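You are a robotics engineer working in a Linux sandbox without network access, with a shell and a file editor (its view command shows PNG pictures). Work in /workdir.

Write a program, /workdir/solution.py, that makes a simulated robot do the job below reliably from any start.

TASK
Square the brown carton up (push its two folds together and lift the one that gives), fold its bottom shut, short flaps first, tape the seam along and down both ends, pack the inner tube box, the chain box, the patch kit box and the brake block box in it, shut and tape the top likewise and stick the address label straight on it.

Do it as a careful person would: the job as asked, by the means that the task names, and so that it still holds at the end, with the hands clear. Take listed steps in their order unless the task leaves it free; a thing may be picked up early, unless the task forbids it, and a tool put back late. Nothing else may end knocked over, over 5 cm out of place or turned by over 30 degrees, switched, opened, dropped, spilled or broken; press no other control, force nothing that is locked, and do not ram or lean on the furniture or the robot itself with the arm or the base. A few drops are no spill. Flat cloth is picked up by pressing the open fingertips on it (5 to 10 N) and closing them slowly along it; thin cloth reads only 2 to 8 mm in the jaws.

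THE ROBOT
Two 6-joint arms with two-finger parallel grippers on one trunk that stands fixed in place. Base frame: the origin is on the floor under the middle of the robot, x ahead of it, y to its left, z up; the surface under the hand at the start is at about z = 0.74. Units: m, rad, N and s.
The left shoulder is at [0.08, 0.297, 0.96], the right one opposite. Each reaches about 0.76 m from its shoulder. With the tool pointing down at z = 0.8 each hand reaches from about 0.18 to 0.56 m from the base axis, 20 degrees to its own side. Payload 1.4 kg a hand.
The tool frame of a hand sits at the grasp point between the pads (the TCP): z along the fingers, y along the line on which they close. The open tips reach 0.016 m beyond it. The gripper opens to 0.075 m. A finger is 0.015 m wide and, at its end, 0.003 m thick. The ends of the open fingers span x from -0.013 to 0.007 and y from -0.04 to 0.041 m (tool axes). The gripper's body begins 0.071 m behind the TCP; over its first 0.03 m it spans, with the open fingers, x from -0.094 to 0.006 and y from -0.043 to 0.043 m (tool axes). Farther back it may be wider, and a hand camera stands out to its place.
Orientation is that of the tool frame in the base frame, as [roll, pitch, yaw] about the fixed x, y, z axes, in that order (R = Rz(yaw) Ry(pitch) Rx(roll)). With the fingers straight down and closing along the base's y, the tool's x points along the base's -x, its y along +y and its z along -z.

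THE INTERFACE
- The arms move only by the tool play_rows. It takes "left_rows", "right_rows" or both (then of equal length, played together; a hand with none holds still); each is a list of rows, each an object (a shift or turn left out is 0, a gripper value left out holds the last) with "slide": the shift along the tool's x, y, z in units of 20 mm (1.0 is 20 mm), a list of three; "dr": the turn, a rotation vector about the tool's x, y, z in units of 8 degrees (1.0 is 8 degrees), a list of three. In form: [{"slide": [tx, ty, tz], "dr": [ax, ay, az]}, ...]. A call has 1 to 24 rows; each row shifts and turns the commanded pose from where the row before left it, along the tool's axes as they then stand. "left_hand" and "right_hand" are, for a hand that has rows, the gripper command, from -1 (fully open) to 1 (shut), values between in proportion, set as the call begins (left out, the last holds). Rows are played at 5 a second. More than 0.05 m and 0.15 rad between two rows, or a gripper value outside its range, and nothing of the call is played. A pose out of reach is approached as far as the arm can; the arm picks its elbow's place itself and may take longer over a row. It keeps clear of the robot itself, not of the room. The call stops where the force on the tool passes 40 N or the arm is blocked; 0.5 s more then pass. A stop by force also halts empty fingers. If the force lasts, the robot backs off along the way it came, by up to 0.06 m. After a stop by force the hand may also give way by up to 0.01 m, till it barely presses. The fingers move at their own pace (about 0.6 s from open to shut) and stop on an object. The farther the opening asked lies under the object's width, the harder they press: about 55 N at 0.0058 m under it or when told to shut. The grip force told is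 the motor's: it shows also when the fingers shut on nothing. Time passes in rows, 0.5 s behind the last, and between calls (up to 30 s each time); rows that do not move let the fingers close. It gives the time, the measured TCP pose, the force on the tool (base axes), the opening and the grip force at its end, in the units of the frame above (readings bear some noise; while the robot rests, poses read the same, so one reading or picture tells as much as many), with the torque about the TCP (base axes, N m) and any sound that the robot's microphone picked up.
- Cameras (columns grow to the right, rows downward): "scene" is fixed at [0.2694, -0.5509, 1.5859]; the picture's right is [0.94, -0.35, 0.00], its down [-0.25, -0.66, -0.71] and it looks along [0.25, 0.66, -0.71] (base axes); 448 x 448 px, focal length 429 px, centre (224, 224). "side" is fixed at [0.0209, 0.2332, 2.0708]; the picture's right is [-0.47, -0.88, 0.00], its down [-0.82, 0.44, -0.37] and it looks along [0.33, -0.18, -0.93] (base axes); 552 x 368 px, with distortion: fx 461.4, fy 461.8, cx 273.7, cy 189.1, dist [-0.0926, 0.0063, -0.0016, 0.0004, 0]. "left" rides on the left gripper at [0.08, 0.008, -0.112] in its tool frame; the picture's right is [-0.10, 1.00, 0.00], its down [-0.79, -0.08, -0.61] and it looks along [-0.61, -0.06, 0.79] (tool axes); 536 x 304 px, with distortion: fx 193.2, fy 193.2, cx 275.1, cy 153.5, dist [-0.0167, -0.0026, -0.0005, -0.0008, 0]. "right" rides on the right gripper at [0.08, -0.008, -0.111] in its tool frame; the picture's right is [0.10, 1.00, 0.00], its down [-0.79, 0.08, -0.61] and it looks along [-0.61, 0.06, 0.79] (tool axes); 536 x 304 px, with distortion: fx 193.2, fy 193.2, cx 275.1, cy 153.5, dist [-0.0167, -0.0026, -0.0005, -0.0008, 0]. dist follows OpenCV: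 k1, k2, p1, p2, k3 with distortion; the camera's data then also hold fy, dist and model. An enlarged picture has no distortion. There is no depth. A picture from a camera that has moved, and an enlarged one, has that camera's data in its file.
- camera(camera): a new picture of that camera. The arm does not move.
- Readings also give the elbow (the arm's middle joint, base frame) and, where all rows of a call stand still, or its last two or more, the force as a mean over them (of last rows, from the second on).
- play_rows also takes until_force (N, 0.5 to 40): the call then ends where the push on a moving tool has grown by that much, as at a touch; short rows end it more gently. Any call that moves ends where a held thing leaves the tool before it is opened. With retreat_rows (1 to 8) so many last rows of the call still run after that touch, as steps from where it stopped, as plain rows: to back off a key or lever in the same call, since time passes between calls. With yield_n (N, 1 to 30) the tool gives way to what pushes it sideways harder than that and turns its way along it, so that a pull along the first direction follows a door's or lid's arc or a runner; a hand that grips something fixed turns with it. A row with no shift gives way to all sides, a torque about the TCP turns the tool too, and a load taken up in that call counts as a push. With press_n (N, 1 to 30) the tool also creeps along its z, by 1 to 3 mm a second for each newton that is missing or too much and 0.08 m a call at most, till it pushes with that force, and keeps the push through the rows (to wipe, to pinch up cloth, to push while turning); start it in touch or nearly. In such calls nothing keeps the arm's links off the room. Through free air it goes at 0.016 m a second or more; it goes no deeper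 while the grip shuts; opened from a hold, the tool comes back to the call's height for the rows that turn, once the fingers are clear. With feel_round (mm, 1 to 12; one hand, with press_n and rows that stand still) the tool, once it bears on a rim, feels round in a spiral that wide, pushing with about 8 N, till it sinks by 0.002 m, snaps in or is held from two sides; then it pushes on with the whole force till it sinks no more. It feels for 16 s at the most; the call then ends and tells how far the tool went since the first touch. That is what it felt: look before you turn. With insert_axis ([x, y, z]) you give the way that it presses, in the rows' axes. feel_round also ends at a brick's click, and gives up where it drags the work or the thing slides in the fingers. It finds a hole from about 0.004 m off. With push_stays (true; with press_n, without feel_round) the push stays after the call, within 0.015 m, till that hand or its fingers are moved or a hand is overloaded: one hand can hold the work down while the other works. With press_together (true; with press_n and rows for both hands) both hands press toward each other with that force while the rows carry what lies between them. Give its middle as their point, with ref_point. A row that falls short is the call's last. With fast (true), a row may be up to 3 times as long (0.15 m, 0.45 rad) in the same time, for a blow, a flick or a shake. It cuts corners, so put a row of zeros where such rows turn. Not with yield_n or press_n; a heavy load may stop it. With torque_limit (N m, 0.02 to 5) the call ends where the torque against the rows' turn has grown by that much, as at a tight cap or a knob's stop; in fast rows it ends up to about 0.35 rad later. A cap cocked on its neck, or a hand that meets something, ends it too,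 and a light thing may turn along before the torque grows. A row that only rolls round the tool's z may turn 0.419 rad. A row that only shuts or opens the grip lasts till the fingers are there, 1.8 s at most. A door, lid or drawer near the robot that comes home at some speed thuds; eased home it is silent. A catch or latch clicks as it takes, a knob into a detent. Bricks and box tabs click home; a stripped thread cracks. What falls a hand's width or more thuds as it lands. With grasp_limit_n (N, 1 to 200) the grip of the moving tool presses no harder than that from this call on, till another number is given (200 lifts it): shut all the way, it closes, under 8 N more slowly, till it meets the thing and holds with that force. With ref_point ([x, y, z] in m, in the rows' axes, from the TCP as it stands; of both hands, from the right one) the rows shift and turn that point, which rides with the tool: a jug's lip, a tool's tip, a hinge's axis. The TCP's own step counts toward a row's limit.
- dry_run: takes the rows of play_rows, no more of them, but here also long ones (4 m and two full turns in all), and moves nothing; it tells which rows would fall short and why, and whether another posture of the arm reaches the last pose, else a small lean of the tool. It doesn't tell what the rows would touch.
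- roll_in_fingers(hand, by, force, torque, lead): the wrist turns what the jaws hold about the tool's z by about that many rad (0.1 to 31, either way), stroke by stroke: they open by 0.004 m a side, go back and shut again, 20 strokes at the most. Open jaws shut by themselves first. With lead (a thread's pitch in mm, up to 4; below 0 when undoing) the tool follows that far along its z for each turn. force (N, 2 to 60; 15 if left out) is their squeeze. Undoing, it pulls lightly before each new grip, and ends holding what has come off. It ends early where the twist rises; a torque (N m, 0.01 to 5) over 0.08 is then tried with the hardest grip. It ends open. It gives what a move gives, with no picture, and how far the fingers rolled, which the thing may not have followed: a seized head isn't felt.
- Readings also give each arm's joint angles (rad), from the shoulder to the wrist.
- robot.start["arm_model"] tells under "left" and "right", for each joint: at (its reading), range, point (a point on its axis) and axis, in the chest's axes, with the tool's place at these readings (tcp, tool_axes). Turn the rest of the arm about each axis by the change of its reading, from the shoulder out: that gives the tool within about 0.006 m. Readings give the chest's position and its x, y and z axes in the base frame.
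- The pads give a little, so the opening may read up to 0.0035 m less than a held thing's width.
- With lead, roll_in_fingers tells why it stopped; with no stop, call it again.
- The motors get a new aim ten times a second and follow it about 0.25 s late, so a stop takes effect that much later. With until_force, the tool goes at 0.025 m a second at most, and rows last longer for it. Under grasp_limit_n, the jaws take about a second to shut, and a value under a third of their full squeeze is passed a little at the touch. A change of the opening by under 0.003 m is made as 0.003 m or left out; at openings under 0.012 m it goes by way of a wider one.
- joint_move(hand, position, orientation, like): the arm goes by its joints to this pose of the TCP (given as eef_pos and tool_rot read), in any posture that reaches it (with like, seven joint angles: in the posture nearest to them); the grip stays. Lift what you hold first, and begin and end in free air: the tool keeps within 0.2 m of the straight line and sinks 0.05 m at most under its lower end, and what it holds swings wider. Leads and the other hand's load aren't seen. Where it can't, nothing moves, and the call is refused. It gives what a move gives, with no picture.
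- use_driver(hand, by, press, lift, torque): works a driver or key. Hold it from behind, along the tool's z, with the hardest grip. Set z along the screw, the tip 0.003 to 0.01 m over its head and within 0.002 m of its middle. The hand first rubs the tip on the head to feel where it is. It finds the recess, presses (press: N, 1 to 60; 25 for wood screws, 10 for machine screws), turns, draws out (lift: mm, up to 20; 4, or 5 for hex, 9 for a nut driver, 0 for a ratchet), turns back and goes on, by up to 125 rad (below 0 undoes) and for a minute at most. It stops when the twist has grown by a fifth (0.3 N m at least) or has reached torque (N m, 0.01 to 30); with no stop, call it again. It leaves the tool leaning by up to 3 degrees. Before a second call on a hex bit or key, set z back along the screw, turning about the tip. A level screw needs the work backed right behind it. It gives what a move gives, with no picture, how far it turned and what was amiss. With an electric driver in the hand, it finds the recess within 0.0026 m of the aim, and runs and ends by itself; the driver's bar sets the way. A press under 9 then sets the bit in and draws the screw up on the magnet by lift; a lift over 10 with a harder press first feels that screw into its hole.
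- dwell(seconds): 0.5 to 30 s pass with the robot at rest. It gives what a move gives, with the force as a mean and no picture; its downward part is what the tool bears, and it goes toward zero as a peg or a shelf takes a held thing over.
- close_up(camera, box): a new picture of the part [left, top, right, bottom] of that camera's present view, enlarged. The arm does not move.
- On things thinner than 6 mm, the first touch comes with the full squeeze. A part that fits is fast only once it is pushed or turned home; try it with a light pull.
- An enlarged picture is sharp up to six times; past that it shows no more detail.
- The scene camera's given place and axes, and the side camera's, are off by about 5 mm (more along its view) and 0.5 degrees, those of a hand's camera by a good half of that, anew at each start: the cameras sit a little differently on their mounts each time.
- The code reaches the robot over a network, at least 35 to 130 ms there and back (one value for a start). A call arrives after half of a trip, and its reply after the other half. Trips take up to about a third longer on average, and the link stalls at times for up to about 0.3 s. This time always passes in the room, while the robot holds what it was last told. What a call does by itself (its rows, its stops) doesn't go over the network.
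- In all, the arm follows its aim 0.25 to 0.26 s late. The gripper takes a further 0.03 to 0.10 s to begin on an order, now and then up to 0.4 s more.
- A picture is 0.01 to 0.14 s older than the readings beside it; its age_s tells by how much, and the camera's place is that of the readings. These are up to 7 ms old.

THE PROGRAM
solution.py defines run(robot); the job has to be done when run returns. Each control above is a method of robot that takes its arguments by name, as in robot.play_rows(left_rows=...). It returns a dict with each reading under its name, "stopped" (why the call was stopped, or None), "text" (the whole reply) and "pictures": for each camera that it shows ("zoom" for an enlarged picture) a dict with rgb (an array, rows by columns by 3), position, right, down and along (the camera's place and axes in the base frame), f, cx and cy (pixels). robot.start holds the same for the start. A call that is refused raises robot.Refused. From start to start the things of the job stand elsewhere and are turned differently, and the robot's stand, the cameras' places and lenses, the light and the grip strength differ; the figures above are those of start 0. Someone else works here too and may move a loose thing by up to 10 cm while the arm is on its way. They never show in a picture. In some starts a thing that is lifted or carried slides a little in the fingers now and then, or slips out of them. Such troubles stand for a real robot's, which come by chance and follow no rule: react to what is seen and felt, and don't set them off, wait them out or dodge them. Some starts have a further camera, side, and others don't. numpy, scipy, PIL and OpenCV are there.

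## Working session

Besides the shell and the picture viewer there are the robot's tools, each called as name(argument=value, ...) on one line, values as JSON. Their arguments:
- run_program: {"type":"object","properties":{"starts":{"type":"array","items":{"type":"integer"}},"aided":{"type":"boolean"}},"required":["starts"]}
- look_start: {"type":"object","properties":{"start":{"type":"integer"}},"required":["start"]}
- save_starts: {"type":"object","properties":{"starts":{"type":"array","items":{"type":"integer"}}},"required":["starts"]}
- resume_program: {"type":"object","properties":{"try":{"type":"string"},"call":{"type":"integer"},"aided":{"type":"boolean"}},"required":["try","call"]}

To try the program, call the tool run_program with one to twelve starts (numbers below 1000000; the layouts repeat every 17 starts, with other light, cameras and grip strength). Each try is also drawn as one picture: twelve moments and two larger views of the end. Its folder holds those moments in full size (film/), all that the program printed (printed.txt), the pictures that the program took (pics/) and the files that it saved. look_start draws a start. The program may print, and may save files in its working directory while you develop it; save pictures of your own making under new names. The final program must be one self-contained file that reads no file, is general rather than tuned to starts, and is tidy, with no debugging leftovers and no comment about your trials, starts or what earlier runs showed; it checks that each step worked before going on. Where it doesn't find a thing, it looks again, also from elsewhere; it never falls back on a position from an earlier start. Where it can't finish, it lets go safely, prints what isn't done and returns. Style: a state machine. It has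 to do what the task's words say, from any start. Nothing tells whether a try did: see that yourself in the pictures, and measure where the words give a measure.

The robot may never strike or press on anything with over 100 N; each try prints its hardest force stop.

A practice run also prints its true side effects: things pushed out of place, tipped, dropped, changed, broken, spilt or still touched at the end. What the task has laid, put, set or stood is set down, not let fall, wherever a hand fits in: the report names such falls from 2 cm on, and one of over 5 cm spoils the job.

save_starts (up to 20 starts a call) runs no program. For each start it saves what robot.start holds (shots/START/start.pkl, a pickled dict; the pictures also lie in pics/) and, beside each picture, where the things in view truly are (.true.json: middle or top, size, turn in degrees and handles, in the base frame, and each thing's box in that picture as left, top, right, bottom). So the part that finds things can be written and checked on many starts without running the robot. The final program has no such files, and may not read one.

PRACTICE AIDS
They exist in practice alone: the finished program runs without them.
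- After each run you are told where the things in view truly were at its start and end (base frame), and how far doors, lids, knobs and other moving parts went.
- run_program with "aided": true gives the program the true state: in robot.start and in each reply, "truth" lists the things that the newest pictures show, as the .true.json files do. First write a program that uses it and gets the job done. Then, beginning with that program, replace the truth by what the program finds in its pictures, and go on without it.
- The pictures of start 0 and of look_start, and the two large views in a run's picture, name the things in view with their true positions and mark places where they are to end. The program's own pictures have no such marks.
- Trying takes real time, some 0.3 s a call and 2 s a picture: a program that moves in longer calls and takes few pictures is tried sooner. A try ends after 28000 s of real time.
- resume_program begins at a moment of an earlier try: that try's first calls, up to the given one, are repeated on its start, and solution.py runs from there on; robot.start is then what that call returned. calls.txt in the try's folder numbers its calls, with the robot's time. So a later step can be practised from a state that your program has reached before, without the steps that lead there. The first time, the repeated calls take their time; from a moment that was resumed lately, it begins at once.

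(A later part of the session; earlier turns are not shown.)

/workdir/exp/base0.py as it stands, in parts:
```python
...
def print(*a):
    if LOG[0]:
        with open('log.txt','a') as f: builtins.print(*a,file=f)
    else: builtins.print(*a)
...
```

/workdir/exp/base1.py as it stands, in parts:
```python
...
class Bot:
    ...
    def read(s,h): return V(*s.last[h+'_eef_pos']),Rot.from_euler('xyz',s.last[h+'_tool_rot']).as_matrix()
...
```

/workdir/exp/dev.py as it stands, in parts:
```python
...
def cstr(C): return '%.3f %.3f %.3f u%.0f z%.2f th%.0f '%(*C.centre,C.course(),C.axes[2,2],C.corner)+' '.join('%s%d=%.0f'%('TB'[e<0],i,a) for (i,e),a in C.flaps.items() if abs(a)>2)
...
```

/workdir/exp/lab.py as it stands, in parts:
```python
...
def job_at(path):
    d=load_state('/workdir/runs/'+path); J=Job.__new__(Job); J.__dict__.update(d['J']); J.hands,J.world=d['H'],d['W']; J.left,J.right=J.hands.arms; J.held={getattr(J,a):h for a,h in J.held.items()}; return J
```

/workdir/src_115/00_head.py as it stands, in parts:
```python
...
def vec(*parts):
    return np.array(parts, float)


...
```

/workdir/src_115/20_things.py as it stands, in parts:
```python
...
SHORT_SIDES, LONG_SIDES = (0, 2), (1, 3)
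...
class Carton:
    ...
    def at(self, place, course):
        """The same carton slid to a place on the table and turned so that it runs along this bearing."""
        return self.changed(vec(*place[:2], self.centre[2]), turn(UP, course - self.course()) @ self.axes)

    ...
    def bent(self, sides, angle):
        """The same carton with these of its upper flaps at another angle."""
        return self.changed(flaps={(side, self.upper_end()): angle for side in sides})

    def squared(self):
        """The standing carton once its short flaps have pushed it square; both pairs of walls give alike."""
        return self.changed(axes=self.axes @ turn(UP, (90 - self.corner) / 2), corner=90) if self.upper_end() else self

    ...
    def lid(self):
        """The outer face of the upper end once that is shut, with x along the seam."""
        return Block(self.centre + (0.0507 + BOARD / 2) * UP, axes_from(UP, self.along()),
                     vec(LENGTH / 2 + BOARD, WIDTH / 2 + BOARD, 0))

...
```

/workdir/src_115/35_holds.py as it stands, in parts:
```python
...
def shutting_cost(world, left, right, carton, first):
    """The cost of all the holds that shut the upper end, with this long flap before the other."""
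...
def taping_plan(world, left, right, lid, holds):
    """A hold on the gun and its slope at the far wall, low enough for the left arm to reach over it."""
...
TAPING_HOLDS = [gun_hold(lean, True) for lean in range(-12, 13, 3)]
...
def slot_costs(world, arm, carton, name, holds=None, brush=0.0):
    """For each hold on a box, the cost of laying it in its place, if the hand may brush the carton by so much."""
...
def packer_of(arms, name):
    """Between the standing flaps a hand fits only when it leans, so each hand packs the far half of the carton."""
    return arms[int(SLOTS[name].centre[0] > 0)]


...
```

```bash
cd /workdir; sed -n 1,290p src/35_holds.py
```

```text
# ---------------------------------------------------------------- holds and pushes
# Each plan gives the aims of one hand through one piece of work, and their cost.

WORK_SPOT = vec(0.395, -0.08)   # where both hands get best at the standing carton
FOLD_SPOTS = np.linspace(-0.03, 0.03, 5)
# The left fingertips' way, as (push, gap behind, gap above); they climb the rising wall so as not to catch on the table.
STOPPING = [(0, 0.02, 0.03), (0, 0.002, 0.004)] + [(2, 0, 0.004)] * 3 + [(2, -0.002, 0.009), (2, -0.003, 0.014)]
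# The right jaws' way over the top and back, as (corner angle, push downward, gap behind, gap above).
PAST_SQUARE = [(85, 0, 0, 0.003), (95, 4), (106, 5), (116, 5), (126, 5), (137, 5),
               (126, 2), (114, 2), (102, 1), (90, 0, 0.003, 0.002), (84, 0, 0.02, 0.03)]
FEEL_FROM = 0.016   # from how far over its place a held thing is lowered by feel
ASTRIDE = 0.04      # the opening of the jaws that take the carton past square
FLAP_LEVER = 0.052  # how far from its hinge a short flap is pushed; alike on both sides, or the carton slides
FIRST_BEND = 65     # how far the first long flap is bent by the jaws, degrees
SEAM_SPOT = 0.07    # where the left hand holds the seam, from its middle


def jaws_along(closing, leans, side_leans=(0,)):
    """Tool frames that close along a level direction and lean about it, with a cost for tipping sideways."""
    lean, side_lean, flip = grid(leans, side_leans, (-1, 1))
    z = turn(np.cross(UP, closing), side_lean) @ turn(closing, lean) @ -UP
    return axes_from(z, np.cross(closing, z) * flip[:, None]), 0.1 * np.abs(side_lean)


def flat_frame(carton):
    """On the table under the middle of the wall that the carton lies on, with x toward the left fold."""
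    lowest = min((carton.wall(side).centre for side in LONG_SIDES), key=lambda centre: centre[2])
    return Block(vec(*lowest[:2], TABLE), axes_from(UP, carton.along()), ZERO)


def opened(carton, corner):
    """The lying carton at another corner angle, with the wall that it lies on left in place."""
    other = carton.changed(corner=corner)
    return other.changed(other.centre + flat_frame(carton).centre - flat_frame(other).centre).resting()


def sprung_back(carton):
    """The carton as it is likely to be once nothing holds it."""
    if not carton.upper_end():
        return opened(carton, max(2, carton.corner - 60))
    end = carton.upper_end()
    free = LONG_SIDES if carton.is_shut(60) else range(4)
    return carton.changed(flaps={(side, end): 0.56 * carton.flaps[side, end] for side in free})


def tilted(carton, angle):
    """The flat carton lifted at its right fold as a whole."""
    fold = flat_frame(carton).centre + LENGTH / 2 * carton.along()
    tilt = turn(np.cross(UP, carton.along()), angle)
    return carton.changed(fold + tilt @ (carton.centre - fold), tilt @ carton.axes)


def fold_aim(arm, carton, spot, corner, squeeze=0.0, back=0.0, above=0.0):
    """Shut fingertips on this hand's fold of the carton, as it opens to a corner angle."""
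    left_fold = vec(LENGTH / 2, 0, BOARD)
    right_fold = vec(-LENGTH / 2 - WIDTH * np.cos(corner * DEG), 0, BOARD + WIDTH * np.sin(corner * DEG))
    push, inward = squeeze * unit(left_fold - right_fold), -arm.side * AHEAD
    point, push, lean = (left_fold, -push[0] * AHEAD, 52 if corner > 93 else 35) if arm.side > 0 else (right_fold, push, 24)
    point = point - back * inward + above * UP + spot * LEFT
    axes = axes_from(inward * np.sin(lean * DEG) - UP * np.cos(lean * DEG), LEFT)
    return placed(Aim(point, axes, touch_aims(point, inward, axes).at * vec(0, 1, 1), push), flat_frame(carton))


def astride_aim(arm, carton, spot, corner, press=0.0, back=0.0, above=0.0):
    """Open jaws astride the upper right fold: one fingertip on the top wall, the other behind the right wall."""
    depth = ASTRIDE * np.sin(24 * DEG) - BOARD
    inside = min(0.003, (depth * np.cos(corner * DEG) - BOARD) / np.sin(corner * DEG))
    aim = fold_aim(arm, carton, spot, corner, 0, back - inside, above - depth)
    return aim._replace(at=TIP - ASTRIDE / 2 * LEFT, force=-press * UP)


def slid_along(carton, way):
    return carton.changed(carton.centre + way * carton.along())


def fold_spot(world, arms, carton, creep=0.0):
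    """Where along the folds of the flat carton the hands have most room, if it creeps so far to the left."""
    def cost(arm, pose, spot):
        way = [fold_aim(arm, pose, spot, *moment) for moment in ((2, 0, 0.012), (2, 20), (90, 3))]
        return way_cost(arm, way, world.clutter(), 0) + 300 * spot ** 2

    crept = slid_along(carton, creep)
    if not (world.has_room_for(carton, creep / 2) and world.has_room_for(opened(crept, 90), creep / 2)):
        return None, UNFIT
    return cheapest((spot, cost(arms[0], crept, spot) + cost(arms[1], carton, spot)) for spot in FOLD_SPOTS)


def squaring_plan(world, arms, carton):
    """The left fingertips stop the opened carton while the right jaws raise it and take it past square.

    On the way they push it as far to the right as this and the carrying after it need; that pose is given too.
    """
    left, right = arms

    def plan(there, spot):
        corner = 80 if apart(there, carton) else 106
        stopping = [fold_aim(left, carton, spot, corner, *moment) for moment in STOPPING]
        stopping += [fold_aim(left, there, spot, angle, 2, 0, 0.014) for angle in (corner, 95)]
        stopping += [fold_aim(left, there, spot, 106, 0, *gaps) for gaps in [(0.004, 0.014), (0.09, 0.08), (0.15, 0.17)]]
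        pushing = [astride_aim(right, carton, spot, carton.corner, 0, 0.02, 0.03)]
        pushing += [astride_aim(right, carton, spot, angle, 0, 0, 0.003) for angle in np.linspace(carton.corner, 76, 6)]
        pushing += [astride_aim(right, there, spot, *moment) for moment in PAST_SQUARE]
        yielding = fold_aim(left, there, spot, 106, 0, 0.014, 0.003)    # as far as the wall may push the left hand back
        cost = way_cost(left, stopping + [yielding], world.clutter(), 0) + way_cost(right, pushing, world.clutter(), 0)
        return ({left: stopping, right: pushing}, opened(there, 82)), cost + 600 * spot ** 2

    def rate(there):
        (ways, square), cost = cheapest(plan(there, spot) for spot in FOLD_SPOTS)
        if cost >= UNFIT or not world.has_room_for(opened(there, 135), 0):
            return None, UNFIT
        tip = tip_for(square, BOTTOM)
        return (ways, square), cost + min(carrying_cost(world, arms, square, square.at(WORK_SPOT, 86), tip), 20 * TIGHT) / 4

    return search([(slid_along(carton, -shift), 60 * shift) for shift in (0, 0.025, 0.05, 0.075, 0.1)], rate, 4)


def drag_plan(arm, point, start, goal, blocks, press, rise=0.0):
    """Shut fingertips that come down on a point of a thing, draw it to a goal and lift off."""
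    way, down = carried(Aim(point, LEVEL), start, goal).point - point, -press * UP
    drag = down + 0.45 * press * way / max(norm(way), 0.005)
    moments = [(start, rise + 0.03, ZERO), (start, 0, ZERO), (start, 0, down)]
    moments += [(between(start, goal, part), 0, drag) for part in np.linspace(0, 1, 6)]
    moments += [(goal, 0, down / 2), (goal, 0, ZERO), (goal, rise + 0.05, ZERO)]
    return choose(arm, [Stage(shifted(carried(touch_aims(point, -UP, STEEP), start, pose), above * UP, force),
                              blocks, 2 * (1 + STEEP[:, 2, 2])) for pose, above, force in moments], 0, rigid=True)


def tipping(carton, goal, tip):
    """The poses of a carton that is lifted a little, tipped about its long axis and set down at a goal."""
    poses = [carton.toward(goal, part) for part in np.linspace(0, 1, 10)]
    poses = [pose.tipped(tip * i / 9).resting(0.012) for i, pose in enumerate(poses)]
    return [carton] + poses + [poses[-1].resting(-0.002)]


def squeeze_plan(world, arm, poses):
    """Shut fingertips on a short wall, from before the touch through the carton's poses to after it.

    They hold best when they meet the wall at a slant, with the back of one finger toward it.
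    """
    carton = poses[0]
    wall = carton.wall(carton.side_of(arm))
    inward, normal = unit(carton.centre - wall.centre) @ carton.axes, -wall.axes[:, 0] @ carton.axes
    lean, toward, roll = grid((56, 60), np.arange(0, 360, 5), np.arange(0, 360, 5))
    axes = axes_from(normal, UP) @ turn(UP, toward) @ turn(LEFT, lean) @ turn(UP, roll)
    axes = axes[np.abs(axes[:, :, 0] @ normal + 0.05) < 0.2]
    balance = np.average([block.centre for block in carton.blocks()], 0,
                         [block.half.prod() for block in carton.blocks()])
    point = (wall.centre + BOARD / 2 * wall.axes[:, 0] + balance - 2 * carton.centre) @ carton.axes
    point += 0.02 * (normal - inward)   # toward the sharper corner, so that the squeeze squares the carton
    moments = [(carton, 0.025, 0), (carton, 0, 0)] + [(pose, 0, 8) for pose in poses]
    moments += [(poses[-1], 0, 0), (poses[-1], 0.025, 0)]
    return choose(arm, [Stage(placed(touch_aims(point - gap * inward, inward, axes, force), pose), world.around())
                        for pose, gap, force in moments], 0, rigid=True)


def carrying_cost(world, arms, carton, goal, tip):
    return sum(squeeze_plan(world, arm, tipping(carton, goal, tip))[1] for arm in arms)


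def tip_for(carton, end):
    """By how much the carton has to be tipped, if it lies on a wall, to stand with this end up."""
    return 0 if carton.upper_end() else 90 * np.sign(np.cross(end * carton.axes[:, 2], UP) @ carton.along())


def short_flap_plan(world, arm, carton, side, others=None):
    """Shut fingertips that fold a short flap in and past level, keeping to their half of the carton."""
    end, out = carton.upper_end(), unit(carton.wall(side).centre - carton.centre)
    start, stages = carton.flaps[side, end], []
    angles = [start - 20, *(start + (90 - start) * vec(0, 0.11, 0.22, 0.33, 0.5, 0.67, 0.83, 1))]
    angles += [102, 112 if end == BOTTOM else 105, 102]
    for angle in angles:
        bent = carton.changed(flaps={(k, end): max(angle, carton.flaps[k, end]) for k in SHORT_SIDES})
        bent = bent.squared() if angle > 25 else bent
        face = bent.flap(side, end).axes[:, 0]
        point = carton.hinge(side, end) + FLAP_LEVER * (UP * np.cos(angle * DEG) - out * np.sin(angle * DEG))
        lean = np.arccos(np.clip(-ATTITUDES[:, :, 2] @ face, -1, 1)) / DEG
        axes = ATTITUDES[(lean < 70) & ((lean > 50) & (np.abs(ATTITUDES[:, :, 0] @ face) < 0.3) | (angle > 25))]
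        blocks = world.around() + [bent.wall(k)._replace(margin=0.004) for k in range(4)]
        blocks += [bent.flap(k, end)._replace(margin=-0.01 if k == side or bent.flaps[k, end] > 80 else 0.004)
                   for k in range(4)]
        blocks.append(Block(carton.centre - 0.2 * out, axes_from(UP, out), vec(0.2, 0.25, 0.6), 0.008))
        stages.append(Stage(touch_aims(point + BOARD / 2 * face, -face, axes, np.clip(angle - start, 0, 20) / 5),
                            blocks, 0.3 * (-axes[:, :, 2] @ face) * (angle < 60)))
    return choose(arm, stages[:-1] + [stages[-1]._replace(others=others)], 0)


def span_plan(world, arm, carton, away):
    """Open jaws that take the left short flap down and then hold both, clear of the long flap `away`."""
    side, end = carton.left_side(), carton.upper_end()
    out, stages = unit(carton.wall(side).centre - carton.centre), []
    axes, _ = jaws_along(out, np.arange(-50, 51, 5))
    for angle in (30, 50, 65, 80, 95):
        point = (carton.hinge(side, end) + 0.0725 * (UP * np.cos(angle * DEG) - out * np.sin(angle * DEG))
                 - 0.039 * out + BOARD / 2 * UP - 0.005 * carton.wall(away).axes[:, 0])
        blocks = world.around() + carton.blocks()[:4]
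        blocks += [carton.flap(away, end, max(45 * (angle > 90), carton.flaps[away, end])), carton.flap(4 - away, end)]
        stages.append(Stage(Aim(point, axes, touch_aims(point, -UP, axes).at * vec(1, 0, 1),
                                -UP * np.clip(angle - 60, 0, 30) / 6), blocks))
    return choose(arm, stages, OPEN, rigid=True)


def pinch_plan(world, arm, poses, side, others=None, leave=0.05):
    """Jaws that come down over a standing flap, go with it through the carton's poses and draw off it again."""
    flaps = [pose.flap(side, pose.upper_end()) for pose in poses]
    spot, lean, flip = grid(np.linspace(-1, 1, 7) * (flaps[0].half[1] - 0.012), np.arange(-80, 81, 5), (-1, 1))
    z = turn(AHEAD, lean) @ -UP
    axes, stages = axes_from(z, np.cross(AHEAD, z) * flip[:, None]), []
    for i, back in [(0, 0.05)] + [(i, 0) for i in range(len(poses))] + [(-1, leave)]:
        blocks = [block._replace(margin=-0.003) for block in poses[i].blocks()]
        blocks.append(flaps[i]._replace(half=flaps[i].half + back * AHEAD))
        stages.append(Stage(placed(Aim((0.018 + back) * UP + spot[:, None] * LEFT, axes), flaps[i]),
                            world.around() + blocks, 0, others))
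    return choose(arm, stages, 0.014, rigid=True)


def bend_plan(world, arm, carton, side, angles, others, leave=0.05):
    return pinch_plan(world, arm, [carton.bent([side], angle) for angle in angles], side, others, leave)


def truing_plan(world, arms, carton, goal):
    """Both hands on the short flaps of the standing tube, which they draw to a goal and a little past square."""
    poses = [carton.toward(goal, min(part, 1)).changed(corner=carton.corner + (92 - carton.corner) * part)
             for part in (0, 0.25, 0.5, 0.75, 1, 1.2, 1)]
    ways, total, others = {}, 0, None
    for arm in arms:
        ways[arm], cost = pinch_plan(world, arm, poses, carton.side_of(arm), others)
        total, others = total + cost, swept(arm, ways[arm][-2:], 0.034)
    return ways, total


def seam_plan(world, arm, carton, others, taping):
    """Jaws that bear on both long flaps across the seam and take them down; also their opening at each aim.

    They keep clear of the other arm, first as it holds a flap and then as it comes taping.
    """
    end, lid = carton.upper_end(), carton.lid()
    start = min(carton.flaps[side, end] for side in LONG_SIDES) - 3
    axes, cost = jaws_along(lid.axes[:, 1], np.arange(-50, 51, 5), (-5, 0, 5))
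    cost = cost + 2 * np.maximum(axes[:, 2, 2] + 0.87, 0)
    moments = [(start, 0.05, 0)] + [(start + (68 - start) * part, 0, 5 * part) for part in (0, 0.35, 0.7, 1)]
    stages, openings = [], []
    for angle, above, force in moments + [(80, 0, 5.5), (90, 0, 6)]:
        flaps = [carton.flap(side, end, max(angle, carton.flaps[side, end] - 3)) for side in LONG_SIDES]
        high, low = sorted((flap.centre + flap.axes @ vec(BOARD / 2, 0, 0.019) for flap in flaps), key=lambda p: -p[2])
        across = (low - high) @ lid.axes[:, 1]
        openings.append(min(OPEN, abs(across)))
        point = high + np.sign(across) * openings[-1] / 2 * lid.axes[:, 1] + SEAM_SPOT * lid.axes[:, 0] + above * UP
        push = -force * sum(flap.axes[:, 0] * (angle >= carton.flaps[side, end] - 3) for side, flap in zip(LONG_SIDES, flaps))
        stages.append(Stage(Aim(point, axes, touch_aims(point, -UP, axes).at * vec(1, 0, 1), push * vec(0.5, 0.5, 1)),
                            world.around() + carton.blocks()[:4], cost, taping if angle == 90 else others if angle < 70 else None))
    aims, cost = choose(arm, stages, OPEN, rigid=True)
    return (aims, openings), cost


def first_bend_plan(world, arm, carton, side, others):
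    """The first long flap bent over the short ones, and then a little more."""
    angles = [*np.linspace(carton.flaps[side, carton.upper_end()], FIRST_BEND - 10, 5), FIRST_BEND]
    return bend_plan(world, arm, carton, side, angles, others, 0)


def second_bend_plan(world, arm, carton, side, others):
    """The second long flap bent as far as the first one leaves room for, and eased back."""
    start = carton.flaps[side, carton.upper_end()]
    return search([(angle, (68 - angle) / 2) for angle in (68, 63, 58)], lambda angle: bend_plan(
        world, arm, carton, side, [*np.linspace(start, angle, 5), 0.55 * angle], others), 5)


def long_flaps_cost(world, left, right, carton, first, others=None):
    """The cost of the holds that shut the long flaps, with this one before the other."""
    hold, cost = first_bend_plan(world, right, carton, first, others)
    holding, half_shut = swept(right, hold[-1:], 0.022), carton.bent(SHORT_SIDES, 88).bent([first], FIRST_BEND)
    if cost < UNFIT:
        cost += second_bend_plan(world, left, half_shut, 4 - first, holding)[1]
    return cost + seam_plan(world, left, half_shut.bent([4 - first], 30), holding, None)[1]


def shutting_cost(world, left, right, carton, first):
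    """The cost of all the holds that shut the upper end, with this long flap before the other."""
    side, carton = carton.left_side(), carton.squared()
    span, cost = span_plan(world, left, carton, first)
    spanning = swept(left, span[-1:], OPEN)
    cost += long_flaps_cost(world, left, right, carton.bent(SHORT_SIDES, 92), first, spanning)
    if cost < UNFIT:
        cost += short_flap_plan(world, left, carton, side)[1]
        cost += short_flap_plan(world, right, carton, 2 - side, spanning)[1]
    return cost


def brace_plan(world, arm, lid, others):
    """Shut fingertips that press the carton to the table beside the seam."""
```

```bash
cd /workdir; sed -n 290,532p src/35_holds.py
```

```text
    """Shut fingertips that press the carton to the table beside the seam."""
    index, along, across = grid(np.arange(len(STEEP)), (-0.06, -0.02, 0.02, 0.06), (-0.048, 0.048))
    point = lid.centre + np.c_[along, -across] @ lid.axes[:, :2].T
    cost = 3 * np.abs(along - 0.02) + 2 * (1 + STEEP[index, 2, 2])
    return choose(arm, [Stage(touch_aims(point + above * UP, -UP, STEEP[index], force), world.around(), cost, spheres)
                        for above, force, spheres in ((0.03, 0, None), (0, 13, others))], 0, rigid=True)


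def gun_hold(lean, flipped):
    """A hold on the gun's handle, in the gun's frame; flipped, the hand camera looks over the roll."""
    along = -0.06 if flipped else 0.001 * lean - 0.082
    return Aim(vec(along, HANDLE[1], -0.002), turn(LEFT, -lean) @ DOWN @ turn(UP, 180 * flipped))


def roller_aim(hold, lid, along, height, slope, ahead=0.0, up=0.0):
    """The gun's roller at a place in the seam's plane, with the gun sloping down to it from its handle."""
    axes = axes_from(LEFT, -vec(np.cos(slope * DEG), 0, np.sin(slope * DEG))) @ hold.axes
    return placed(Aim(vec(along, 0, height), axes, (ROLLER - hold.point) @ hold.axes, vec(ahead, 0, up)), lid)


# Places of the roller, as (along the seam, over the lid, slope of the gun, push along the seam, push upward).
WALL_RUN, WALL_DEPTH = LENGTH / 2 + BOARD + ROLLER_RADIUS, 0.045
FAR_DEPTH = 0.06    # the tape ends up to two centimetres behind the roller
TAPE_BEFORE = (-WALL_RUN - 0.02, -WALL_DEPTH, 79, 0, 0)
TAPE_UP = [(-WALL_RUN, -WALL_DEPTH, 79, 0, 0), (-WALL_RUN, -WALL_DEPTH, 79, 4, 0), (-WALL_RUN, -0.02, 79, 4, 0)]
TAPE_CLIMB = [(-WALL_RUN + 0.8 * rise, rise - 0.003, 79, 2.5, 0) for rise in np.arange(0, 0.035, 0.006)]
TAPE_OVER = [(-0.108, ROLLER_RADIUS, 79, 1.5, -4), (-0.015, ROLLER_RADIUS, 92, 1, -4.5)]
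TAPE_BACK = [(-0.015, 0.035, 92, 0, 0), (-WALL_RUN - 0.02, 0.035, 79, 0, 0)]
TAPE_OFF = [(WALL_RUN + 0.012, -0.05, 42, 0, 0), (WALL_RUN + 0.045, -0.02, 56, 0, 0), (WALL_RUN + 0.05, 0.045, 60, 0, 0)]


def tape_along(slope):
    return [(0.03, ROLLER_RADIUS, 70, 1, -4.5), (0.06, ROLLER_RADIUS, 45, 1, -4.5), (0.085, ROLLER_RADIUS, slope, 0.5, -4)]


def tape_to_edge(slope):
    return [(along, ROLLER_RADIUS, slope, 0.5, -4) for along in (0.062, 0.108)]


def tape_round(slope, beyond=0.008):
    return [(0.122, 0.0085, slope, 0, -1), (WALL_RUN + beyond, 0.003, slope, 0, 0), (WALL_RUN + beyond, -0.015, slope, 0, 0)]


def tape_down(slope):
    return [(WALL_RUN, -0.015, slope, -4, 0), (WALL_RUN, -FAR_DEPTH, slope + 6, -4, -0.5),
            (WALL_RUN, -FAR_DEPTH, slope + 6, 0, 0)]


def tape_braced(slope):
    """The places that the roller goes through while the left hand braces the carton."""
    return tape_to_edge(slope) + tape_round(slope) + tape_down(slope)


def with_gun(arm, hold):
    loaded = copy(arm)
    loaded.load(hold, GUN_SPHERES, GUN_WEIGHT, ROLL)
    loaded.opening = 0.02
    return loaded


def taping_plan(world, left, right, lid, holds):
    """A hold on the gun and its slope at the far wall, low enough for the left arm to reach over it."""
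    options, blocks = [], world.around()
    for hold in holds:
        loaded = with_gun(right, hold)
        start = way_cost(loaded, [roller_aim(hold, lid, *place) for place in [TAPE_BEFORE] + TAPE_UP + TAPE_CLIMB[:4] + TAPE_OVER], blocks)
        for slope in range(-10, 36, 5) if start < UNFIT else (20,):
            way = [roller_aim(hold, lid, *place) for place in tape_along(slope) + tape_braced(slope) + TAPE_OFF]
            options.append(((hold, slope, swept(loaded, way[3:-3])), start + way_cost(loaded, way, blocks) + 0.02 * abs(slope)))
    return search(options, lambda option: (option[:2], brace_plan(world, left, lid, option[2])[1]), 2.5)


TAPING_HOLDS = [gun_hold(lean, True) for lean in range(-12, 13, 3)]
GUN_HOLDS = [gun_hold(lean, False) for lean in (0, 10, 20, 30, 40)] + TAPING_HOLDS
GUN_JAWS = 0.055


def grasp_costs(arm, holds, thing, blocks, opening):
    """The cost of each hold on a thing that lies on the table, with the way down to it."""
    return np.max([posture_costs(arm, Stage(shifted(placed(holds, thing), above * UP), blocks), opening)[1]
                   for above in (0, 0.07)], 0)


def gun_costs(world, arm, gun, holds):
    return grasp_costs(arm, stack(holds), gun, world.all_but('gun'), GUN_JAWS)


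def gun_aside(world, arm, gun):
    """A place for the gun well to the right and across the arm, where it can be gripped the other way round."""
    here, options = gun_costs(world, arm, gun, GUN_HOLDS), []
    for distance, direction, across in zip(*grid(np.arange(0.33, 0.5, 0.03), range(-70, -10, 5), (70, 82, 94))):
        axes = turn(UP, direction + across)
        centre = arm.base + distance * heading(direction) - axes @ HANDLE
        place = gun._replace(centre=vec(*centre[:2], gun.centre[2]), axes=axes)
        centres, radii = place.centre + GUN_SPHERES[:, :3] @ axes.T, GUN_SPHERES[:, 3]
        if centres[:, 0].min() > world.table_edge + 0.02 and clearance(centres, radii, world.all_but('gun')) > 0.025:
            cost = np.min(here + gun_costs(world, arm, place, GUN_HOLDS)) + gun_costs(world, arm, place, TAPING_HOLDS).mean()
            options.append((place, cost + 60 * max(centres[:, 1].max() + 0.54, 0) + 3 * apart(place, gun)))
    return best_of(options or [(gun, 0)], 'lay the gun ready')


def box_holds(half):
    """Holds on a box, in its own frame, with the camera on either side."""
    lean, along, about = grid(np.arange(-40, 41, 4), np.linspace(-1, 1, 5) * (half[0] / 3 + 0.002), (0, 180))
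    return Aim(np.outer(along, AHEAD) + (half[2] - 0.017) * UP, turn(UP, about) @ turn(LEFT, lean) @ DOWN, TIP)


def jaws_for(box):
    return min(OPEN, 2 * box.half[1] + 0.024)


def hold_costs(arm, box, blocks):
    """The cost of each hold on a box that lies on the table."""
    holds = box_holds(box.half)
    return 40 * np.abs(holds.point[:, 0]) + grasp_costs(arm, holds, box, blocks, jaws_for(box))


def way_in(arm, laid, floor):
    """Aims that bring a held box from over the standing flaps down to where it is laid."""
    def at_height(height):
        return shifted(laid, (TABLE + height - laid.point[..., 2:]) * UP)

    return [shifted(at_height(0.225), 0.05 * arm.side * floor.axes[:, 0]), at_height(0.15), shifted(laid, FEEL_FROM * UP), laid]


def slot_costs(world, arm, carton, name, holds=None, brush=0.0):
    """For each hold on a box, the cost of laying it in its place, if the hand may brush the carton by so much."""
    holds, names, arm = holds or box_holds(SLOTS[name].half), list(SLOTS), copy(arm)
    arm.unload()
    about = turn(UP, 180 * (holds.axes[:, 0, 0] * arm.side < 0))
    laid = placed(Aim(SLOTS[name].centre + dot(about, holds.point[:, None]), about @ holds.axes, TIP), carton.floor())
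    blocks = world.all_but('carton', *names) + [block._replace(margin=-brush) for block in carton.blocks()]
    blocks += [moved(SLOTS[k], ORIGIN, carton.floor()) for k in names[:names.index(name)]]
    return 2 * np.max([posture_costs(arm, Stage(aims, blocks), 2 * SLOTS[name].half[1] + 0.008)[1]
                       for aims in way_in(arm, laid, carton.floor())], 0)


def packer_of(arms, name):
    """Between the standing flaps a hand fits only when it leans, so each hand packs the far half of the carton."""
    return arms[int(SLOTS[name].centre[0] > 0)]


def pack_plan(world, arms, name):
    """The arm and the hold to take a box with; and a better place on the table, if it cannot go straight in."""
    box, packer, blocks = world.things[name], packer_of(arms, name), [TABLE_TOP] + world.all_but(name)
    inside, here = slot_costs(world, packer, world.carton, name), {arm: hold_costs(arm, box, blocks) for arm in arms}
    options = [(packer, None, here[packer] + inside)]
    for x, y, course in zip(*grid(np.arange(0.24, 0.5, 0.04), np.arange(0.08, 0.34, 0.04), range(0, 180, 30))):
        pose = box._replace(centre=vec(x, y, box.centre[2]), axes=turn(UP, course))
        if options[0][2].min() > 10 and x > world.table_edge + 0.06 and clearance(corners_of(pose), 0, blocks[1:]) > 0.02:
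            after = 6 + np.min(hold_costs(packer, pose, blocks) + inside)
            options += [(arm, way_round, after + here[arm] + hold_costs(arm, way_round, blocks))
                        for arm in arms if after + here[arm].min() < min(option[2].min() for option in options)
                        for way_round in (pose, pose._replace(axes=turn(UP, course + 180)))]
    arm, place, costs = min(options, key=lambda option: option[2].min())
    return (arm, pick(box_holds(box.half), costs.argmin()), place), costs.min()


def fetch_plan(world, arm, name):
    """A way to draw a box over the table with the fingertips, to where the jaws can take it; and that place."""
    box, blocks, options = world.things[name], world.all_but(name), []
    for distance, direction in zip(*grid((0.04, 0.07, 0.1, 0.14), range(0, 360, 20))):
        way = distance * heading(direction)
        goal = box._replace(centre=box.centre + way)
        gap = clearance(np.vstack([corners_of(box) + way * part for part in (0.4, 0.7, 1)]), 0, blocks)
        if goal.centre[0] > world.table_edge + 0.07:
            cost = hold_costs(arm, goal, blocks + [TABLE_TOP]).min() / 2 + 30 * norm(goal.centre - arm.base)
            options.append((goal, cost + 1000 * max(0.01 - gap, 0)))

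    def rate(goal):
        way, cost = drag_plan(arm, box.centre + box.half[2] * UP, box, goal, blocks, 3.5)
        return (way, goal), cost

    return search(options, rate, 1)


def free_place(world, arm, name, hold, home):
    """A free place on the table for a held thing, as near to where it came from as can be."""
    places = [home._replace(centre=home.centre + vec(x, y, 0)) for x, y in zip(*grid(*[np.arange(-0.12, 0.13, 0.04)] * 2))]
    return best_of([(place, 50 * apart(place, home) + UNFIT * (place.centre[0] < min(home.centre[0], world.table_edge + 0.07))
                     + way_cost(arm, [placed(hold, place), shifted(placed(hold, place), 0.07 * UP)], world.all_but()))
                    for place in places], f'put the {name} down')


# Places of the fingertips that hold the label, as (along the label, over it, how far the fingers point down).
LABEL_DOWN = [(0.027, 0.08, 25), (0.027, 0.055, 25), (0.012, 0.035, 28), (0.004, 0.018, 30), (0.002, 0.006, 33)]
LABEL_AWAY = [(0.002, 0.01, 33), (-0.033, 0.02, 33), (-0.1, 0.06, 33)]


def label_hold(slant):
    """A hold on the label's free end, in its own frame, with the fingers at a slant to its length."""
    return Aim(np.multiply.outer(-0.041 - 0.00013 * np.abs(slant), AHEAD), axes_from(heading(slant), -LEFT), TIP)


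def label_aim(label, hold, along, height, pitch):
    point = hold.point + np.multiply.outer(along, AHEAD) + np.multiply.outer(height, UP)
    return placed(Aim(point, turn(LEFT, pitch) @ hold.axes, TIP), label)


def label_place(carton):
    """The label in the middle of the nearer flap, with its long side along the seam."""
    return moved(Block(WIDTH / 4 * LEFT, turn(UP, 180), LABEL_HALF), ORIGIN, carton.lid())


def dab_plan(world, arm, label, along, others=None):
    """Shut fingertips that come down on a part of the label, press it and lift off."""
    point = label.centre + along * label.axes[:, 0]
    return choose(arm, [Stage(touch_aims(point + above * UP, -UP, STEEP, force), world.around(), 2 * (1 + STEEP[:, 2, 2]), others)
                        for above, force in ((0.03, 0), (0, 0), (0, 6), (0, 0), (0.03, 0))], 0, rigid=True)


def laying_plan(world, arms, carton, hold):
    """The way on which the left hand lays the label, with room for the right one to hold it down."""
    (left, right), label = map(copy, arms), label_place(carton)
    left.unload()
    way = [label_aim(label, hold, *place) for place in LABEL_DOWN + LABEL_AWAY]
    blocks = world.around() + [block._replace(margin=-0.005) for block in carton.bent(range(4), 90).blocks()]
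    return way, way_cost(left, way, blocks, 0) + dab_plan(world, right, label, 0.035, swept(left, way[4:5], 0))[1]


def peeling_plan(world, arms, carton):
    """A hold with which the label can also be laid, and the way that takes it off the feeder."""
    label, options = world.things['label'], []
    blocks = [TABLE_TOP, world.things['feeder']._replace(margin=-0.008)] + world.all_but('label', 'feeder', 'carton')
    pitch, rise = grid((10, 15, 20, 25, 30, 35), (27, 50, 75))
    for slant in range(-30, 31, 10):
        places = (-0.035, 0), (0, 0), (-0.11 * np.cos(rise * DEG), 0.11 * np.sin(rise * DEG))
        way, cost = choose(arms[0], [Stage(label_aim(label, label_hold(slant), *place, pitch), blocks + carton.blocks(),
                                           np.abs(pitch - 25) / 20 + rise / 100) for place in places], 0.02, rigid=True)
        options.append(((label_hold(slant), way), cost + abs(slant - 10) / 20))
    return search(options, lambda option: (option, laying_plan(world, arms, carton, option[0])[1]), 3)


def can_work(world, arms, carton, boxes, shut, limit):
    """Whether the work that is left to do on the standing carton can be done where it stands."""
    (left, right), carton = arms, carton.squared().bent(range(4), 0)
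    steps = [lambda name=name: slot_costs(world, packer_of(arms, name), carton, name).min() for name in boxes]
    if shut and 'label' in world.things:
        steps += [lambda: peeling_plan(world, arms, carton.bent(range(4), 90))[1]]
    if not shut:
        steps += [lambda: taping_plan(world, left, right, carton.lid(), TAPING_HOLDS)[1],
                  lambda: min(shutting_cost(world, left, right, carton, first) for first in LONG_SIDES)]
    return all(step() < limit for step in steps)
```

```bash
cd /workdir; cat exp/lab.py; cat tools/f.sh; cat tools/job.sh; ls runs/116_start130/*.pkl | tr '\n' ' '
```

```text
exec(open('/workdir/exp/replay.py').read())
mock_eyes(); MOCK=True
def world_of(n):
    os.environ['LAY']=str(n); r=Rb(); r.start=pickle.load(open('/workdir/shots/%d/start.pkl'%(n%17),'rb')); H=Hands(r); W=World(); E=Eyes.__new__(Eyes); E.hands,E.world=H,W; H.travel=lambda *a:0; E.survey(); return H,W
def standing(W,x=.395,y=-.08,u=86,shut=True):
    c=Carton(ZERO,np.eye(3),90,{(s,e):90*(e<0 or shut) for s in range(4) for e in(1,-1)}).resting().at(vec(x,y),u); W.things['carton']=c; return c
exec(open('/workdir/exp/why.py').read()); log=print
def job_at(path):
    d=load_state('/workdir/runs/'+path); J=Job.__new__(Job); J.__dict__.update(d['J']); J.hands,J.world=d['H'],d['W']; J.left,J.right=J.hands.arms; J.held={getattr(J,a):h for a,h in J.held.items()}; return J
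f () 
{ 
    awk -v a=$2 -v b=$3 '{ if (match($0,/#[0-9]+/)) n=substr($0,RSTART+1,RLENGTH-1)+0; if(n>=a&&n<=b) print }' runs/$1/log.txt | sed -E 's/ [TB][0-9]=(8[7-9]|90)\b//g' | grep -v "^PRINT" | cut -c1-${4:-150}
}
#!/bin/bash
# tools/job.sh "python args of drive" [more files]
cd /workdir; A="$1"; shift; cat src/*.py exp/dev.py exp/why.py exp/aid.py exp/drive.py > solution.py; echo "def run(robot): drive(robot,$A)" >> solution.py; cat /dev/null "$@" >> solution.py; python3 -m py_compile solution.py
runs/116_start130/finds.pkl runs/116_start130/state128.pkl runs/116_start130/state146.pkl runs/116_start130/state163.pkl runs/116_start130/state183.pkl runs/116_start130/state211.pkl runs/116_start130/state243.pkl runs/116_start130/state257.pkl runs/116_start130/state280.pkl runs/116_start130/state296.pkl runs/116_start130/state321.pkl runs/116_start130/state353.pkl runs/116_start130/state367.pkl runs/116_start130/state402.pkl runs/116_start130/state447.pkl runs/116_start130/state458.pkl runs/116_start130/state474.pkl runs/116_start130/state49.pkl runs/116_start130/state492.pkl runs/116_start130/state507.pkl runs/116_start130/state550.pkl runs/116_start130/state592.pkl runs/116_start130/state608.pkl runs/116_start130/state620.pkl runs/116_start130/state634.pkl runs/116_start130/state648.pkl runs/116_start130/state662.pkl runs/116_start130/state676.pkl runs/116_start130/state690.pkl runs/116_start130/state703.pkl runs/116_start130/state717.pkl runs/116_start130/state729.pkl runs/116_start130/state741.pkl runs/116_start130/state75.pkl runs/116_start130/state753.pkl runs/116_start130/state755.pkl 
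```

```bash
cd /workdir; source tools/f.sh; f 116_start130 236 300 200; echo ....; f 116_start130 540 625 200; cat exp/why.py; cat exp/dev.py | head -80
```

```text
#243 fold_long_flaps carton 0.413 -0.082 0.874 u80 z-1.00 th90 T1=6 B1=65 T3=-3 B3=24 | off 12 slr 4.42/0.08 0s +2 -0 -3 yaw-0.2 th-0 T1+4 B2+7 
=== #243 hold_seam t=427 cpu=74 
   #255 refused row 5 steps farther than a row can; nothing moved
TROUBLE a move was cut short: row 5 steps farther than a row can; nothing moved #257 ['hold_seam:2446', 'move:1313']
l [0.409 0.003 0.939] err [0 0 0] dq [ 0.   0.1 -0.2  0.1 -0.   0.1] F [-0.  0.  0.] w 0.0562
r [ 0.444 -0.154  0.95 ] err [0 0 0] dq [0. 0. 0. 0. 0. 0.] F [0. 0. 0.] w 0.0219
=== #257 take_stock t=450 cpu=74 
#280 take_stock carton 0.438 -0.145 0.871 u79 z-1.00 th90 B0=84 T1=10 B1=31 B2=86 T3=-4 B3=23 | off 69 lslr 16.28/0.30 5s +0 -1 -1 yaw-0.3 th-0 B0-35 B2-26 B3+3 <<<<11
#280 take_stock gun [ 0.416 -0.59   0.769] 21 | off 15 lslr 1.93/0.05 1s  
#280 take_stock inner tube box [0.47  0.134 0.761] -150 | off 4 lslr 2.41/0.04 0s +1 -0 +0 yaw+0.6 
#280 take_stock chain box [0.324 0.248 0.755] -125 | off 4 lslr 1.97/0.08 1s +1 +5 +0 yaw+2.8 <<<<9
#280 take_stock patch kit box [ 0.618 -0.01   0.752] 76 | off 1 lslr 3.62/0.29 1s -2 -1 +0 yaw-0.3 
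#280 take_stock brake block box [0.505 0.275 0.755] -33 | off 2 lslr 4.67/0.34 1s -0 +2 +0 yaw+0.1 
=== #280 stand_up t=510 cpu=85 
#290 carry carton 0.438 -0.145 0.871 u79 z-1.00 th90 B0=84 T1=10 B1=31 B2=86 T3=-3 B3=23 | off 2 slr 5.76/0.26 1s +1 -2 -1 yaw-0.4 th+0 B0-32 B2-24 <<<<10
#296 carry carton 0.398 -0.080 0.871 u87 z-1.00 th90 B0=84 T1=10 B1=31 B2=86 T3=-4 B3=23 | off 1 slr 5.79/0.21 2s +2 -1 -1 yaw-0.5 th+0 B0-23 B1-4 B2-23 
=== #296 fold_short_flaps t=545 cpu=92 
....
#547 pack carton 0.396 -0.077 0.792 u85 z1.00 th89 T1=6 T3=-4 | off 1 sl 2.68/0.08 1s +1 +0 +0 yaw-0.3 th-1 T2-3 
#549 pack inner tube box [ 0.394 -0.129  0.768] 85 | off 1 sl 0.29/0.01 0s +1 -3 +0 yaw-1.3 
=== #550 pack t=969 cpu=135 
#557 take_box chain box [0.326 0.247 0.755] -126 | off 3 sr 1.58/0.04 0s +2 +4 +0 yaw+1.9 
#567 pack carton 0.396 -0.077 0.792 u85 z1.00 th89 T1=6 T3=-4 | off 2 slr 3.48/0.11 1s +0 -1 +0 yaw-0.1 th+0  
#570 held chain box slid [-1.  2.  2.] [-0.1 -0.2 -0.2] +1 +6 -3 yaw+2.5 tilt-0.7 | +2 +4 -2 yaw+2.3 tilt-0.8 |
   felt 17.3
#589 pack carton 0.396 -0.077 0.792 u85 z1.00 th89 T1=6 T3=-4 | off 1 slr 3.63/0.16 1s +0 -0 +0 yaw-0.1 th+1 T2-3 
#591 pack chain box [0.406 0.011 0.762] -97 | off 30 sr 0.86/0.15 0s +4 +29 +0 yaw+0.4 <<<<30
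=== #592 pack t=1019 cpu=138 
=== #592 stand_up t=1019 cpu=143 
#602 carry carton 0.396 -0.077 0.792 u85 z1.00 th89 T1=7 T3=-5 | off 1 slr 7.90/0.16 1s +1 +0 +0 yaw-0.3 th-0  
#608 carry carton 0.398 -0.079 0.792 u83 z1.00 th89 T1=7 T3=-4 | off 6 slr 7.76/0.19 2s +1 -1 +0 yaw-0.1 th-0  
=== #608 stand_up t=1053 cpu=153 
#614 carry carton 0.398 -0.079 0.792 u83 z1.00 th89 T1=8 T3=-3 | off 1 slr 7.51/0.15 0s +1 +0 +0 yaw-0.3 th-0 T2-3 
#620 carry carton 0.398 -0.079 0.792 u82 z1.00 th89 T1=7 T3=-4 | off 9 slr 7.27/0.13 0s +1 -0 +0 yaw-0.3 th-1  
=== #620 stand_up t=1073 cpu=159 


_choose=choose; _way_cost=way_cost; WHY=[]
def explain(arm,stages,aims,opening,cost):
    o=[]
    for i,(s,a) in enumerate(zip(stages,aims)):
        q=arm.solve(a); c=arm.command_for(a); sp=arm.spheres(q,opening)
        if joint_slack(c)<.03: o.append('%d:joints%s'%(i,(c/DEG).round().astype(int)))
        tl=arm.spheres(c,opening)[0]-arm.shift; O=s.others
        for k,P,B,o2 in [(b.centre.round(2),sp[0],[b],None) for b in s.blocks]+[('trunk*',tl,TRUNK,None)]+([('arm',sp[0],[],(O.true,O.radii+.01)),('arm*',tl,[],(O.told,O.radii+.015))] if O else []):
            g=clearance(P[:,None],sp[1][:,None],B,o2)
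            if g.min()<0: o.append('%d:%s sph%d/%d %.0fmm'%(i,k,g.argmin(),len(g),1e3*g.min()))
    WHY.append('%s %s %.0f of %d: %s'%(__import__('sys')._getframe(2).f_code.co_name,arm.name,cost,len(stages),'; '.join(o[:6])))
def choose(arm,stages,opening=None,rigid=False):
    aims,cost=_choose(arm,stages,opening,rigid)
    if cost>=UNFIT: explain(arm,stages,aims,opening,cost)
    return aims,cost
def way_cost(arm,aims,blocks,opening=None,others=None):
    cost=_way_cost(arm,aims,blocks,opening,others)
    if cost>=UNFIT and (len(WHY)<3 or MOCK): explain(arm,[Stage(a,blocks,0,others) for a in aims],aims,opening,cost)
    return cost
# ---- dev helpers
from scipy.optimize import least_squares
import pickle, builtins, traceback, time
np.set_printoptions(precision=3, suppress=True, linewidth=170)
def log(*a,**k):
    with open('log.txt','a') as f: builtins.print(*a,file=f,**k)
class Spy:
    def __init__(s,robot,n=0):
        s.r=robot; s.start=robot.start; s.Refused=robot.Refused; s.n=n; s.truth={}; s.now={}; s.see(robot.start)
    def see(s,r):
        if r.get('truth'): s.now={**({} if 'left_eef_pos' in r else s.now),**{t['name']:t for t in r['truth']}}; s.truth.update(s.now)
    def __getattr__(s,name):
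        def f(**k):
            s.n+=1
            try: r=getattr(s.r,name)(**k)
            except s.Refused as e: log('   #%d refused'%s.n,e); raise
            s.see(r)
            known=('time_s','left_','right_','chest','left joints','right joints','stops so far','hardest press','stopped')
            ex=[l for l in r['text'].split('\n') if l and not l.startswith(known) and 'times; it has' not in l and l!='taken']
            if (ex or r['stopped']) and name!='dry_run': log('   #%d'%s.n,r['stopped'],ex)
            return r
        return f
NAMES=('left','back','right','front')
def true_carton(T,C):
    th=C.corner; fl={}
    for n in('left','right'):
        if 'brown carton %s wall'%n in T: th=T['brown carton %s wall'%n]['now']
    if 'brown carton back wall' in T: th=180-T['brown carton back wall']['now']
    for i,n in enumerate(NAMES):
        for e,en in((TOP,'top'),(BOTTOM,'bottom')):
            t=T.get('brown carton %s %s flap'%(n,en))
            if t: fl[i,e]=t['now']
    mk=lambda x:C.changed(x[:3],rotation(x[3:])@C.axes,th,fl)
    def res(x):
        c=mk(x); o=[]
        for i,n in enumerate(NAMES):
            t=T.get('brown carton'+('' if n=='front' else ' %s wall'%n))
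            if t: o+=list(c.wall(i).centre-t['centre'])
            for e,en in((TOP,'top'),(BOTTOM,'bottom')):
                t=T.get('brown carton %s %s flap'%(n,en))
                if t: o+=list(c.hinge(i,e)-t['pivot'])
        return np.r_[o,1e-4*x[3:],1e-4*(x[:3]-C.centre)]
    best=None
    for x0 in(ZERO,vec(0,1.5,0),vec(0,-1.5,0),vec(3,0,0),vec(0,0,3)):
        r=least_squares(res,np.r_[C.centre,x0])
        if best is None or r.cost<best.cost: best=r
        if r.cost<1e-4: break
    return mk(best.x)
def cstr(C): return '%.3f %.3f %.3f u%.0f z%.2f th%.0f '%(*C.centre,C.course(),C.axes[2,2],C.corner)+' '.join('%s%d=%.0f'%('TB'[e<0],i,a) for (i,e),a in C.flaps.items() if abs(a)>2)
def astr(H,arm):
    m=arm.measured(arm.aim.at)
    return '%s %s err %s dq %s F %s w %.4f'%(arm.name[0],m.point,np.round((m.point-arm.aim.point)*1e3).astype(int),((arm.sent-arm.read)/DEG).round(1),arm.push(arm.aim.at).round(1),H.width(arm))
MOCK=False
class Unp(pickle.Unpickler):
    def find_class(s,m,n):
        return globals()[n] if n in globals() and not m.startswith(('numpy','scipy','builtins','collections')) else super().find_class(m,n)
def plain(o):
    "strip our classes, so that pickle need not import this module"
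    t=type(o)
    if t.__name__ in globals() and globals()[t.__name__] is t and t.__module__==plain.__module__:
        return ('#',t.__name__,plain(tuple(o)) if isinstance(o,tuple) else plain(o.__dict__))
    if t is dict: return {k:plain(v) for k,v in o.items()}
    if t in(list,tuple): return t(plain(v) for v in o)
    return o
def rich(o):
    t=type(o)
    if t is tuple and len(o)==3 and isinstance(o[0],str) and o[0]=='#':
        c=globals()[o[1]]
        if issubclass(c,tuple): return c(*rich(o[2]))
        x=c.__new__(c); x.__dict__.update(rich(o[2]))
        if o[1]=='Hands': x.arms=(x.left,x.right)
        return x
    if t is dict: return {k:rich(v) for k,v in o.items()}
    if t in(list,tuple): return t(rich(v) for v in o)
    return o
def load_state(f): return rich(pickle.load(open(f,'rb')))
class Dev:
    "experiment context"
    def __init__(s,robot,state):
        d=load_state(state) if state else dict(n=0,truth={},cams=robot.start['pictures'],C=(vec(.4,-.12,.746),np.array([[0,0,1.],[1,0,0],[0,1,0]]),2*DEG)); s.robot=Spy(robot,d['n'])
```

```bash
cd /workdir; export OMP_NUM_THREADS=1; cat > /tmp/t.py <<'EOF'
exec(open('/workdir/exp/lab.py').read())
for st in (592,608):
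    J=job_at('116_start130/state%d.pkl'%st); W=J.world; c=W.carton; arms=J.hands.arms; L,R=arms
    print(cstr(c),J.unpacked, 'edge',W.table_edge)
    def parts(c):
        c=c.squared().bent(range(4),0)
        return [round(slot_costs(W,packer_of(arms,n),c,n).min(),1) for n in J.unpacked], round(taping_plan(W,L,R,c.lid(),TAPING_HOLDS)[1],1), [round(shutting_cost(W,L,R,c,f),1) for f in LONG_SIDES]
    print(parts(c))
    for u in (80,82,84,86,88,90):
        print(u,[parts(c.at(vec(x,-.08),u)) for x in (.38,.40,.42)])
EOF
python3 /tmp/t.py
```

```text
0.396 -0.077 0.792 u85 z1.00 th89 B0=90 T1=7 B1=90 T2=-4 B2=90 T3=-5 B3=90 ['patch kit box', 'brake block box'] edge 0.26000000000000034
([np.float64(0.1), np.float64(0.4)], np.float64(78.5), [np.float64(74.4), np.float64(10.6)])
80 [([np.float64(0.1), np.float64(0.4)], np.float64(4.0), [np.float64(8.9), np.float64(12.2)]), ([np.float64(0.1), np.float64(0.4)], np.float64(80.3), [np.float64(9.2), np.float64(14.3)]), ([np.float64(0.9), np.float64(0.4)], np.float64(7580.9), [np.float64(10.2), np.float64(14.9)])]
82 [([np.float64(0.1), np.float64(0.4)], np.float64(3.0), [np.float64(10.6), np.float64(12.2)]), ([np.float64(0.1), np.float64(0.4)], np.float64(7579.8), [np.float64(10.9), np.float64(12.3)]), ([np.float64(0.7), np.float64(0.4)], np.float64(7580.4), [np.float64(11.7), np.float64(12.2)])]
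84 [([np.float64(0.1), np.float64(0.4)], np.float64(2.9), [np.float64(10.9), np.float64(10.0)]), ([np.float64(0.1), np.float64(0.4)], np.float64(79.2), [np.float64(11.3), np.float64(10.1)]), ([np.float64(0.2), np.float64(0.4)], np.float64(78.8), [np.float64(6962.7), np.float64(12.1)])]
86 [([np.float64(0.1), np.float64(0.4)], np.float64(2.6), [np.float64(75.1), np.float64(10.3)]), ([np.float64(0.1), np.float64(0.4)], np.float64(2.5), [np.float64(6961.9), np.float64(10.4)]), ([np.float64(0.1), np.float64(0.4)], np.float64(2.8), [np.float64(7025.9), np.float64(10.5)])]
88 [([np.float64(0.1), np.float64(0.4)], np.float64(2.1), [np.float64(6961.9), np.float64(10.2)]), ([np.float64(0.1), np.float64(0.4)], np.float64(2.6), [np.float64(7650.5), np.float64(10.3)]), ([np.float64(0.1), np.float64(0.4)], np.float64(1.9), [np.float64(8237.4), np.float64(10.5)])]
90 [([np.float64(0.1), np.float64(0.4)], np.float64(2.0), [np.float64(7650.7), np.float64(10.0)]), ([np.float64(0.1), np.float64(0.4)], np.float64(1.6), [np.float64(8862.8), np.float64(10.1)]), ([np.float64(0.1), np.float64(0.4)], np.float64(1.3), [np.float64(9549.4), np.float64(10.2)])]
0.399 -0.080 0.792 u83 z1.00 th89 B0=90 T1=8 B1=90 T2=-3 B2=90 T3=-3 B3=90 ['patch kit box', 'brake block box'] edge 0.26000000000000034
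([np.float64(0.1), np.float64(0.4)], np.float64(79.1), [np.float64(11.0), np.float64(12.1)])
80 [([np.float64(0.1), np.float64(0.4)], np.float64(61.7), [np.float64(9.0), np.float64(12.1)]), ([np.float64(0.1), np.float64(0.4)], np.float64(7580.2), [np.float64(9.4), np.float64(12.0)]), ([np.float64(0.9), np.float64(0.4)], np.float64(7580.8), [np.float64(10.3), np.float64(14.5)])]
82 [([np.float64(0.1), np.float64(0.4)], np.float64(2.8), [np.float64(10.6), np.float64(12.0)]), ([np.float64(0.1), np.float64(0.4)], np.float64(79.5), [np.float64(10.9), np.float64(12.2)]), ([np.float64(0.6), np.float64(0.4)], np.float64(7580.2), [np.float64(12.0), np.float64(12.2)])]
84 [([np.float64(0.1), np.float64(0.4)], np.float64(3.0), [np.float64(11.0), np.float64(9.9)]), ([np.float64(0.1), np.float64(0.4)], np.float64(79.0), [np.float64(74.0), np.float64(10.0)]), ([np.float64(0.2), np.float64(0.4)], np.float64(78.5), [np.float64(6962.8), np.float64(12.1)])]
86 [([np.float64(0.1), np.float64(0.4)], np.float64(2.5), [np.float64(6961.1), np.float64(10.5)]), ([np.float64(0.1), np.float64(0.4)], np.float64(3.0), [np.float64(6961.9), np.float64(10.7)]), ([np.float64(0.1), np.float64(0.4)], np.float64(2.6), [np.float64(7589.5), np.float64(10.8)])]
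88 [([np.float64(0.1), np.float64(0.4)], np.float64(1.9), [np.float64(7024.5), np.float64(10.2)]), ([np.float64(0.1), np.float64(0.4)], np.float64(2.4), [np.float64(7650.7), np.float64(10.3)]), ([np.float64(0.1), np.float64(0.4)], np.float64(1.8), [np.float64(8237.5), np.float64(10.4)])]
90 [([np.float64(0.1), np.float64(0.4)], np.float64(1.9), [np.float64(8298.6), np.float64(9.9)]), ([np.float64(0.1), np.float64(0.4)], np.float64(1.5), [np.float64(8862.8), np.float64(10.0)]), ([np.float64(0.1), np.float64(0.4)], np.float64(1.2), [np.float64(9549.5), np.float64(10.2)])]
```

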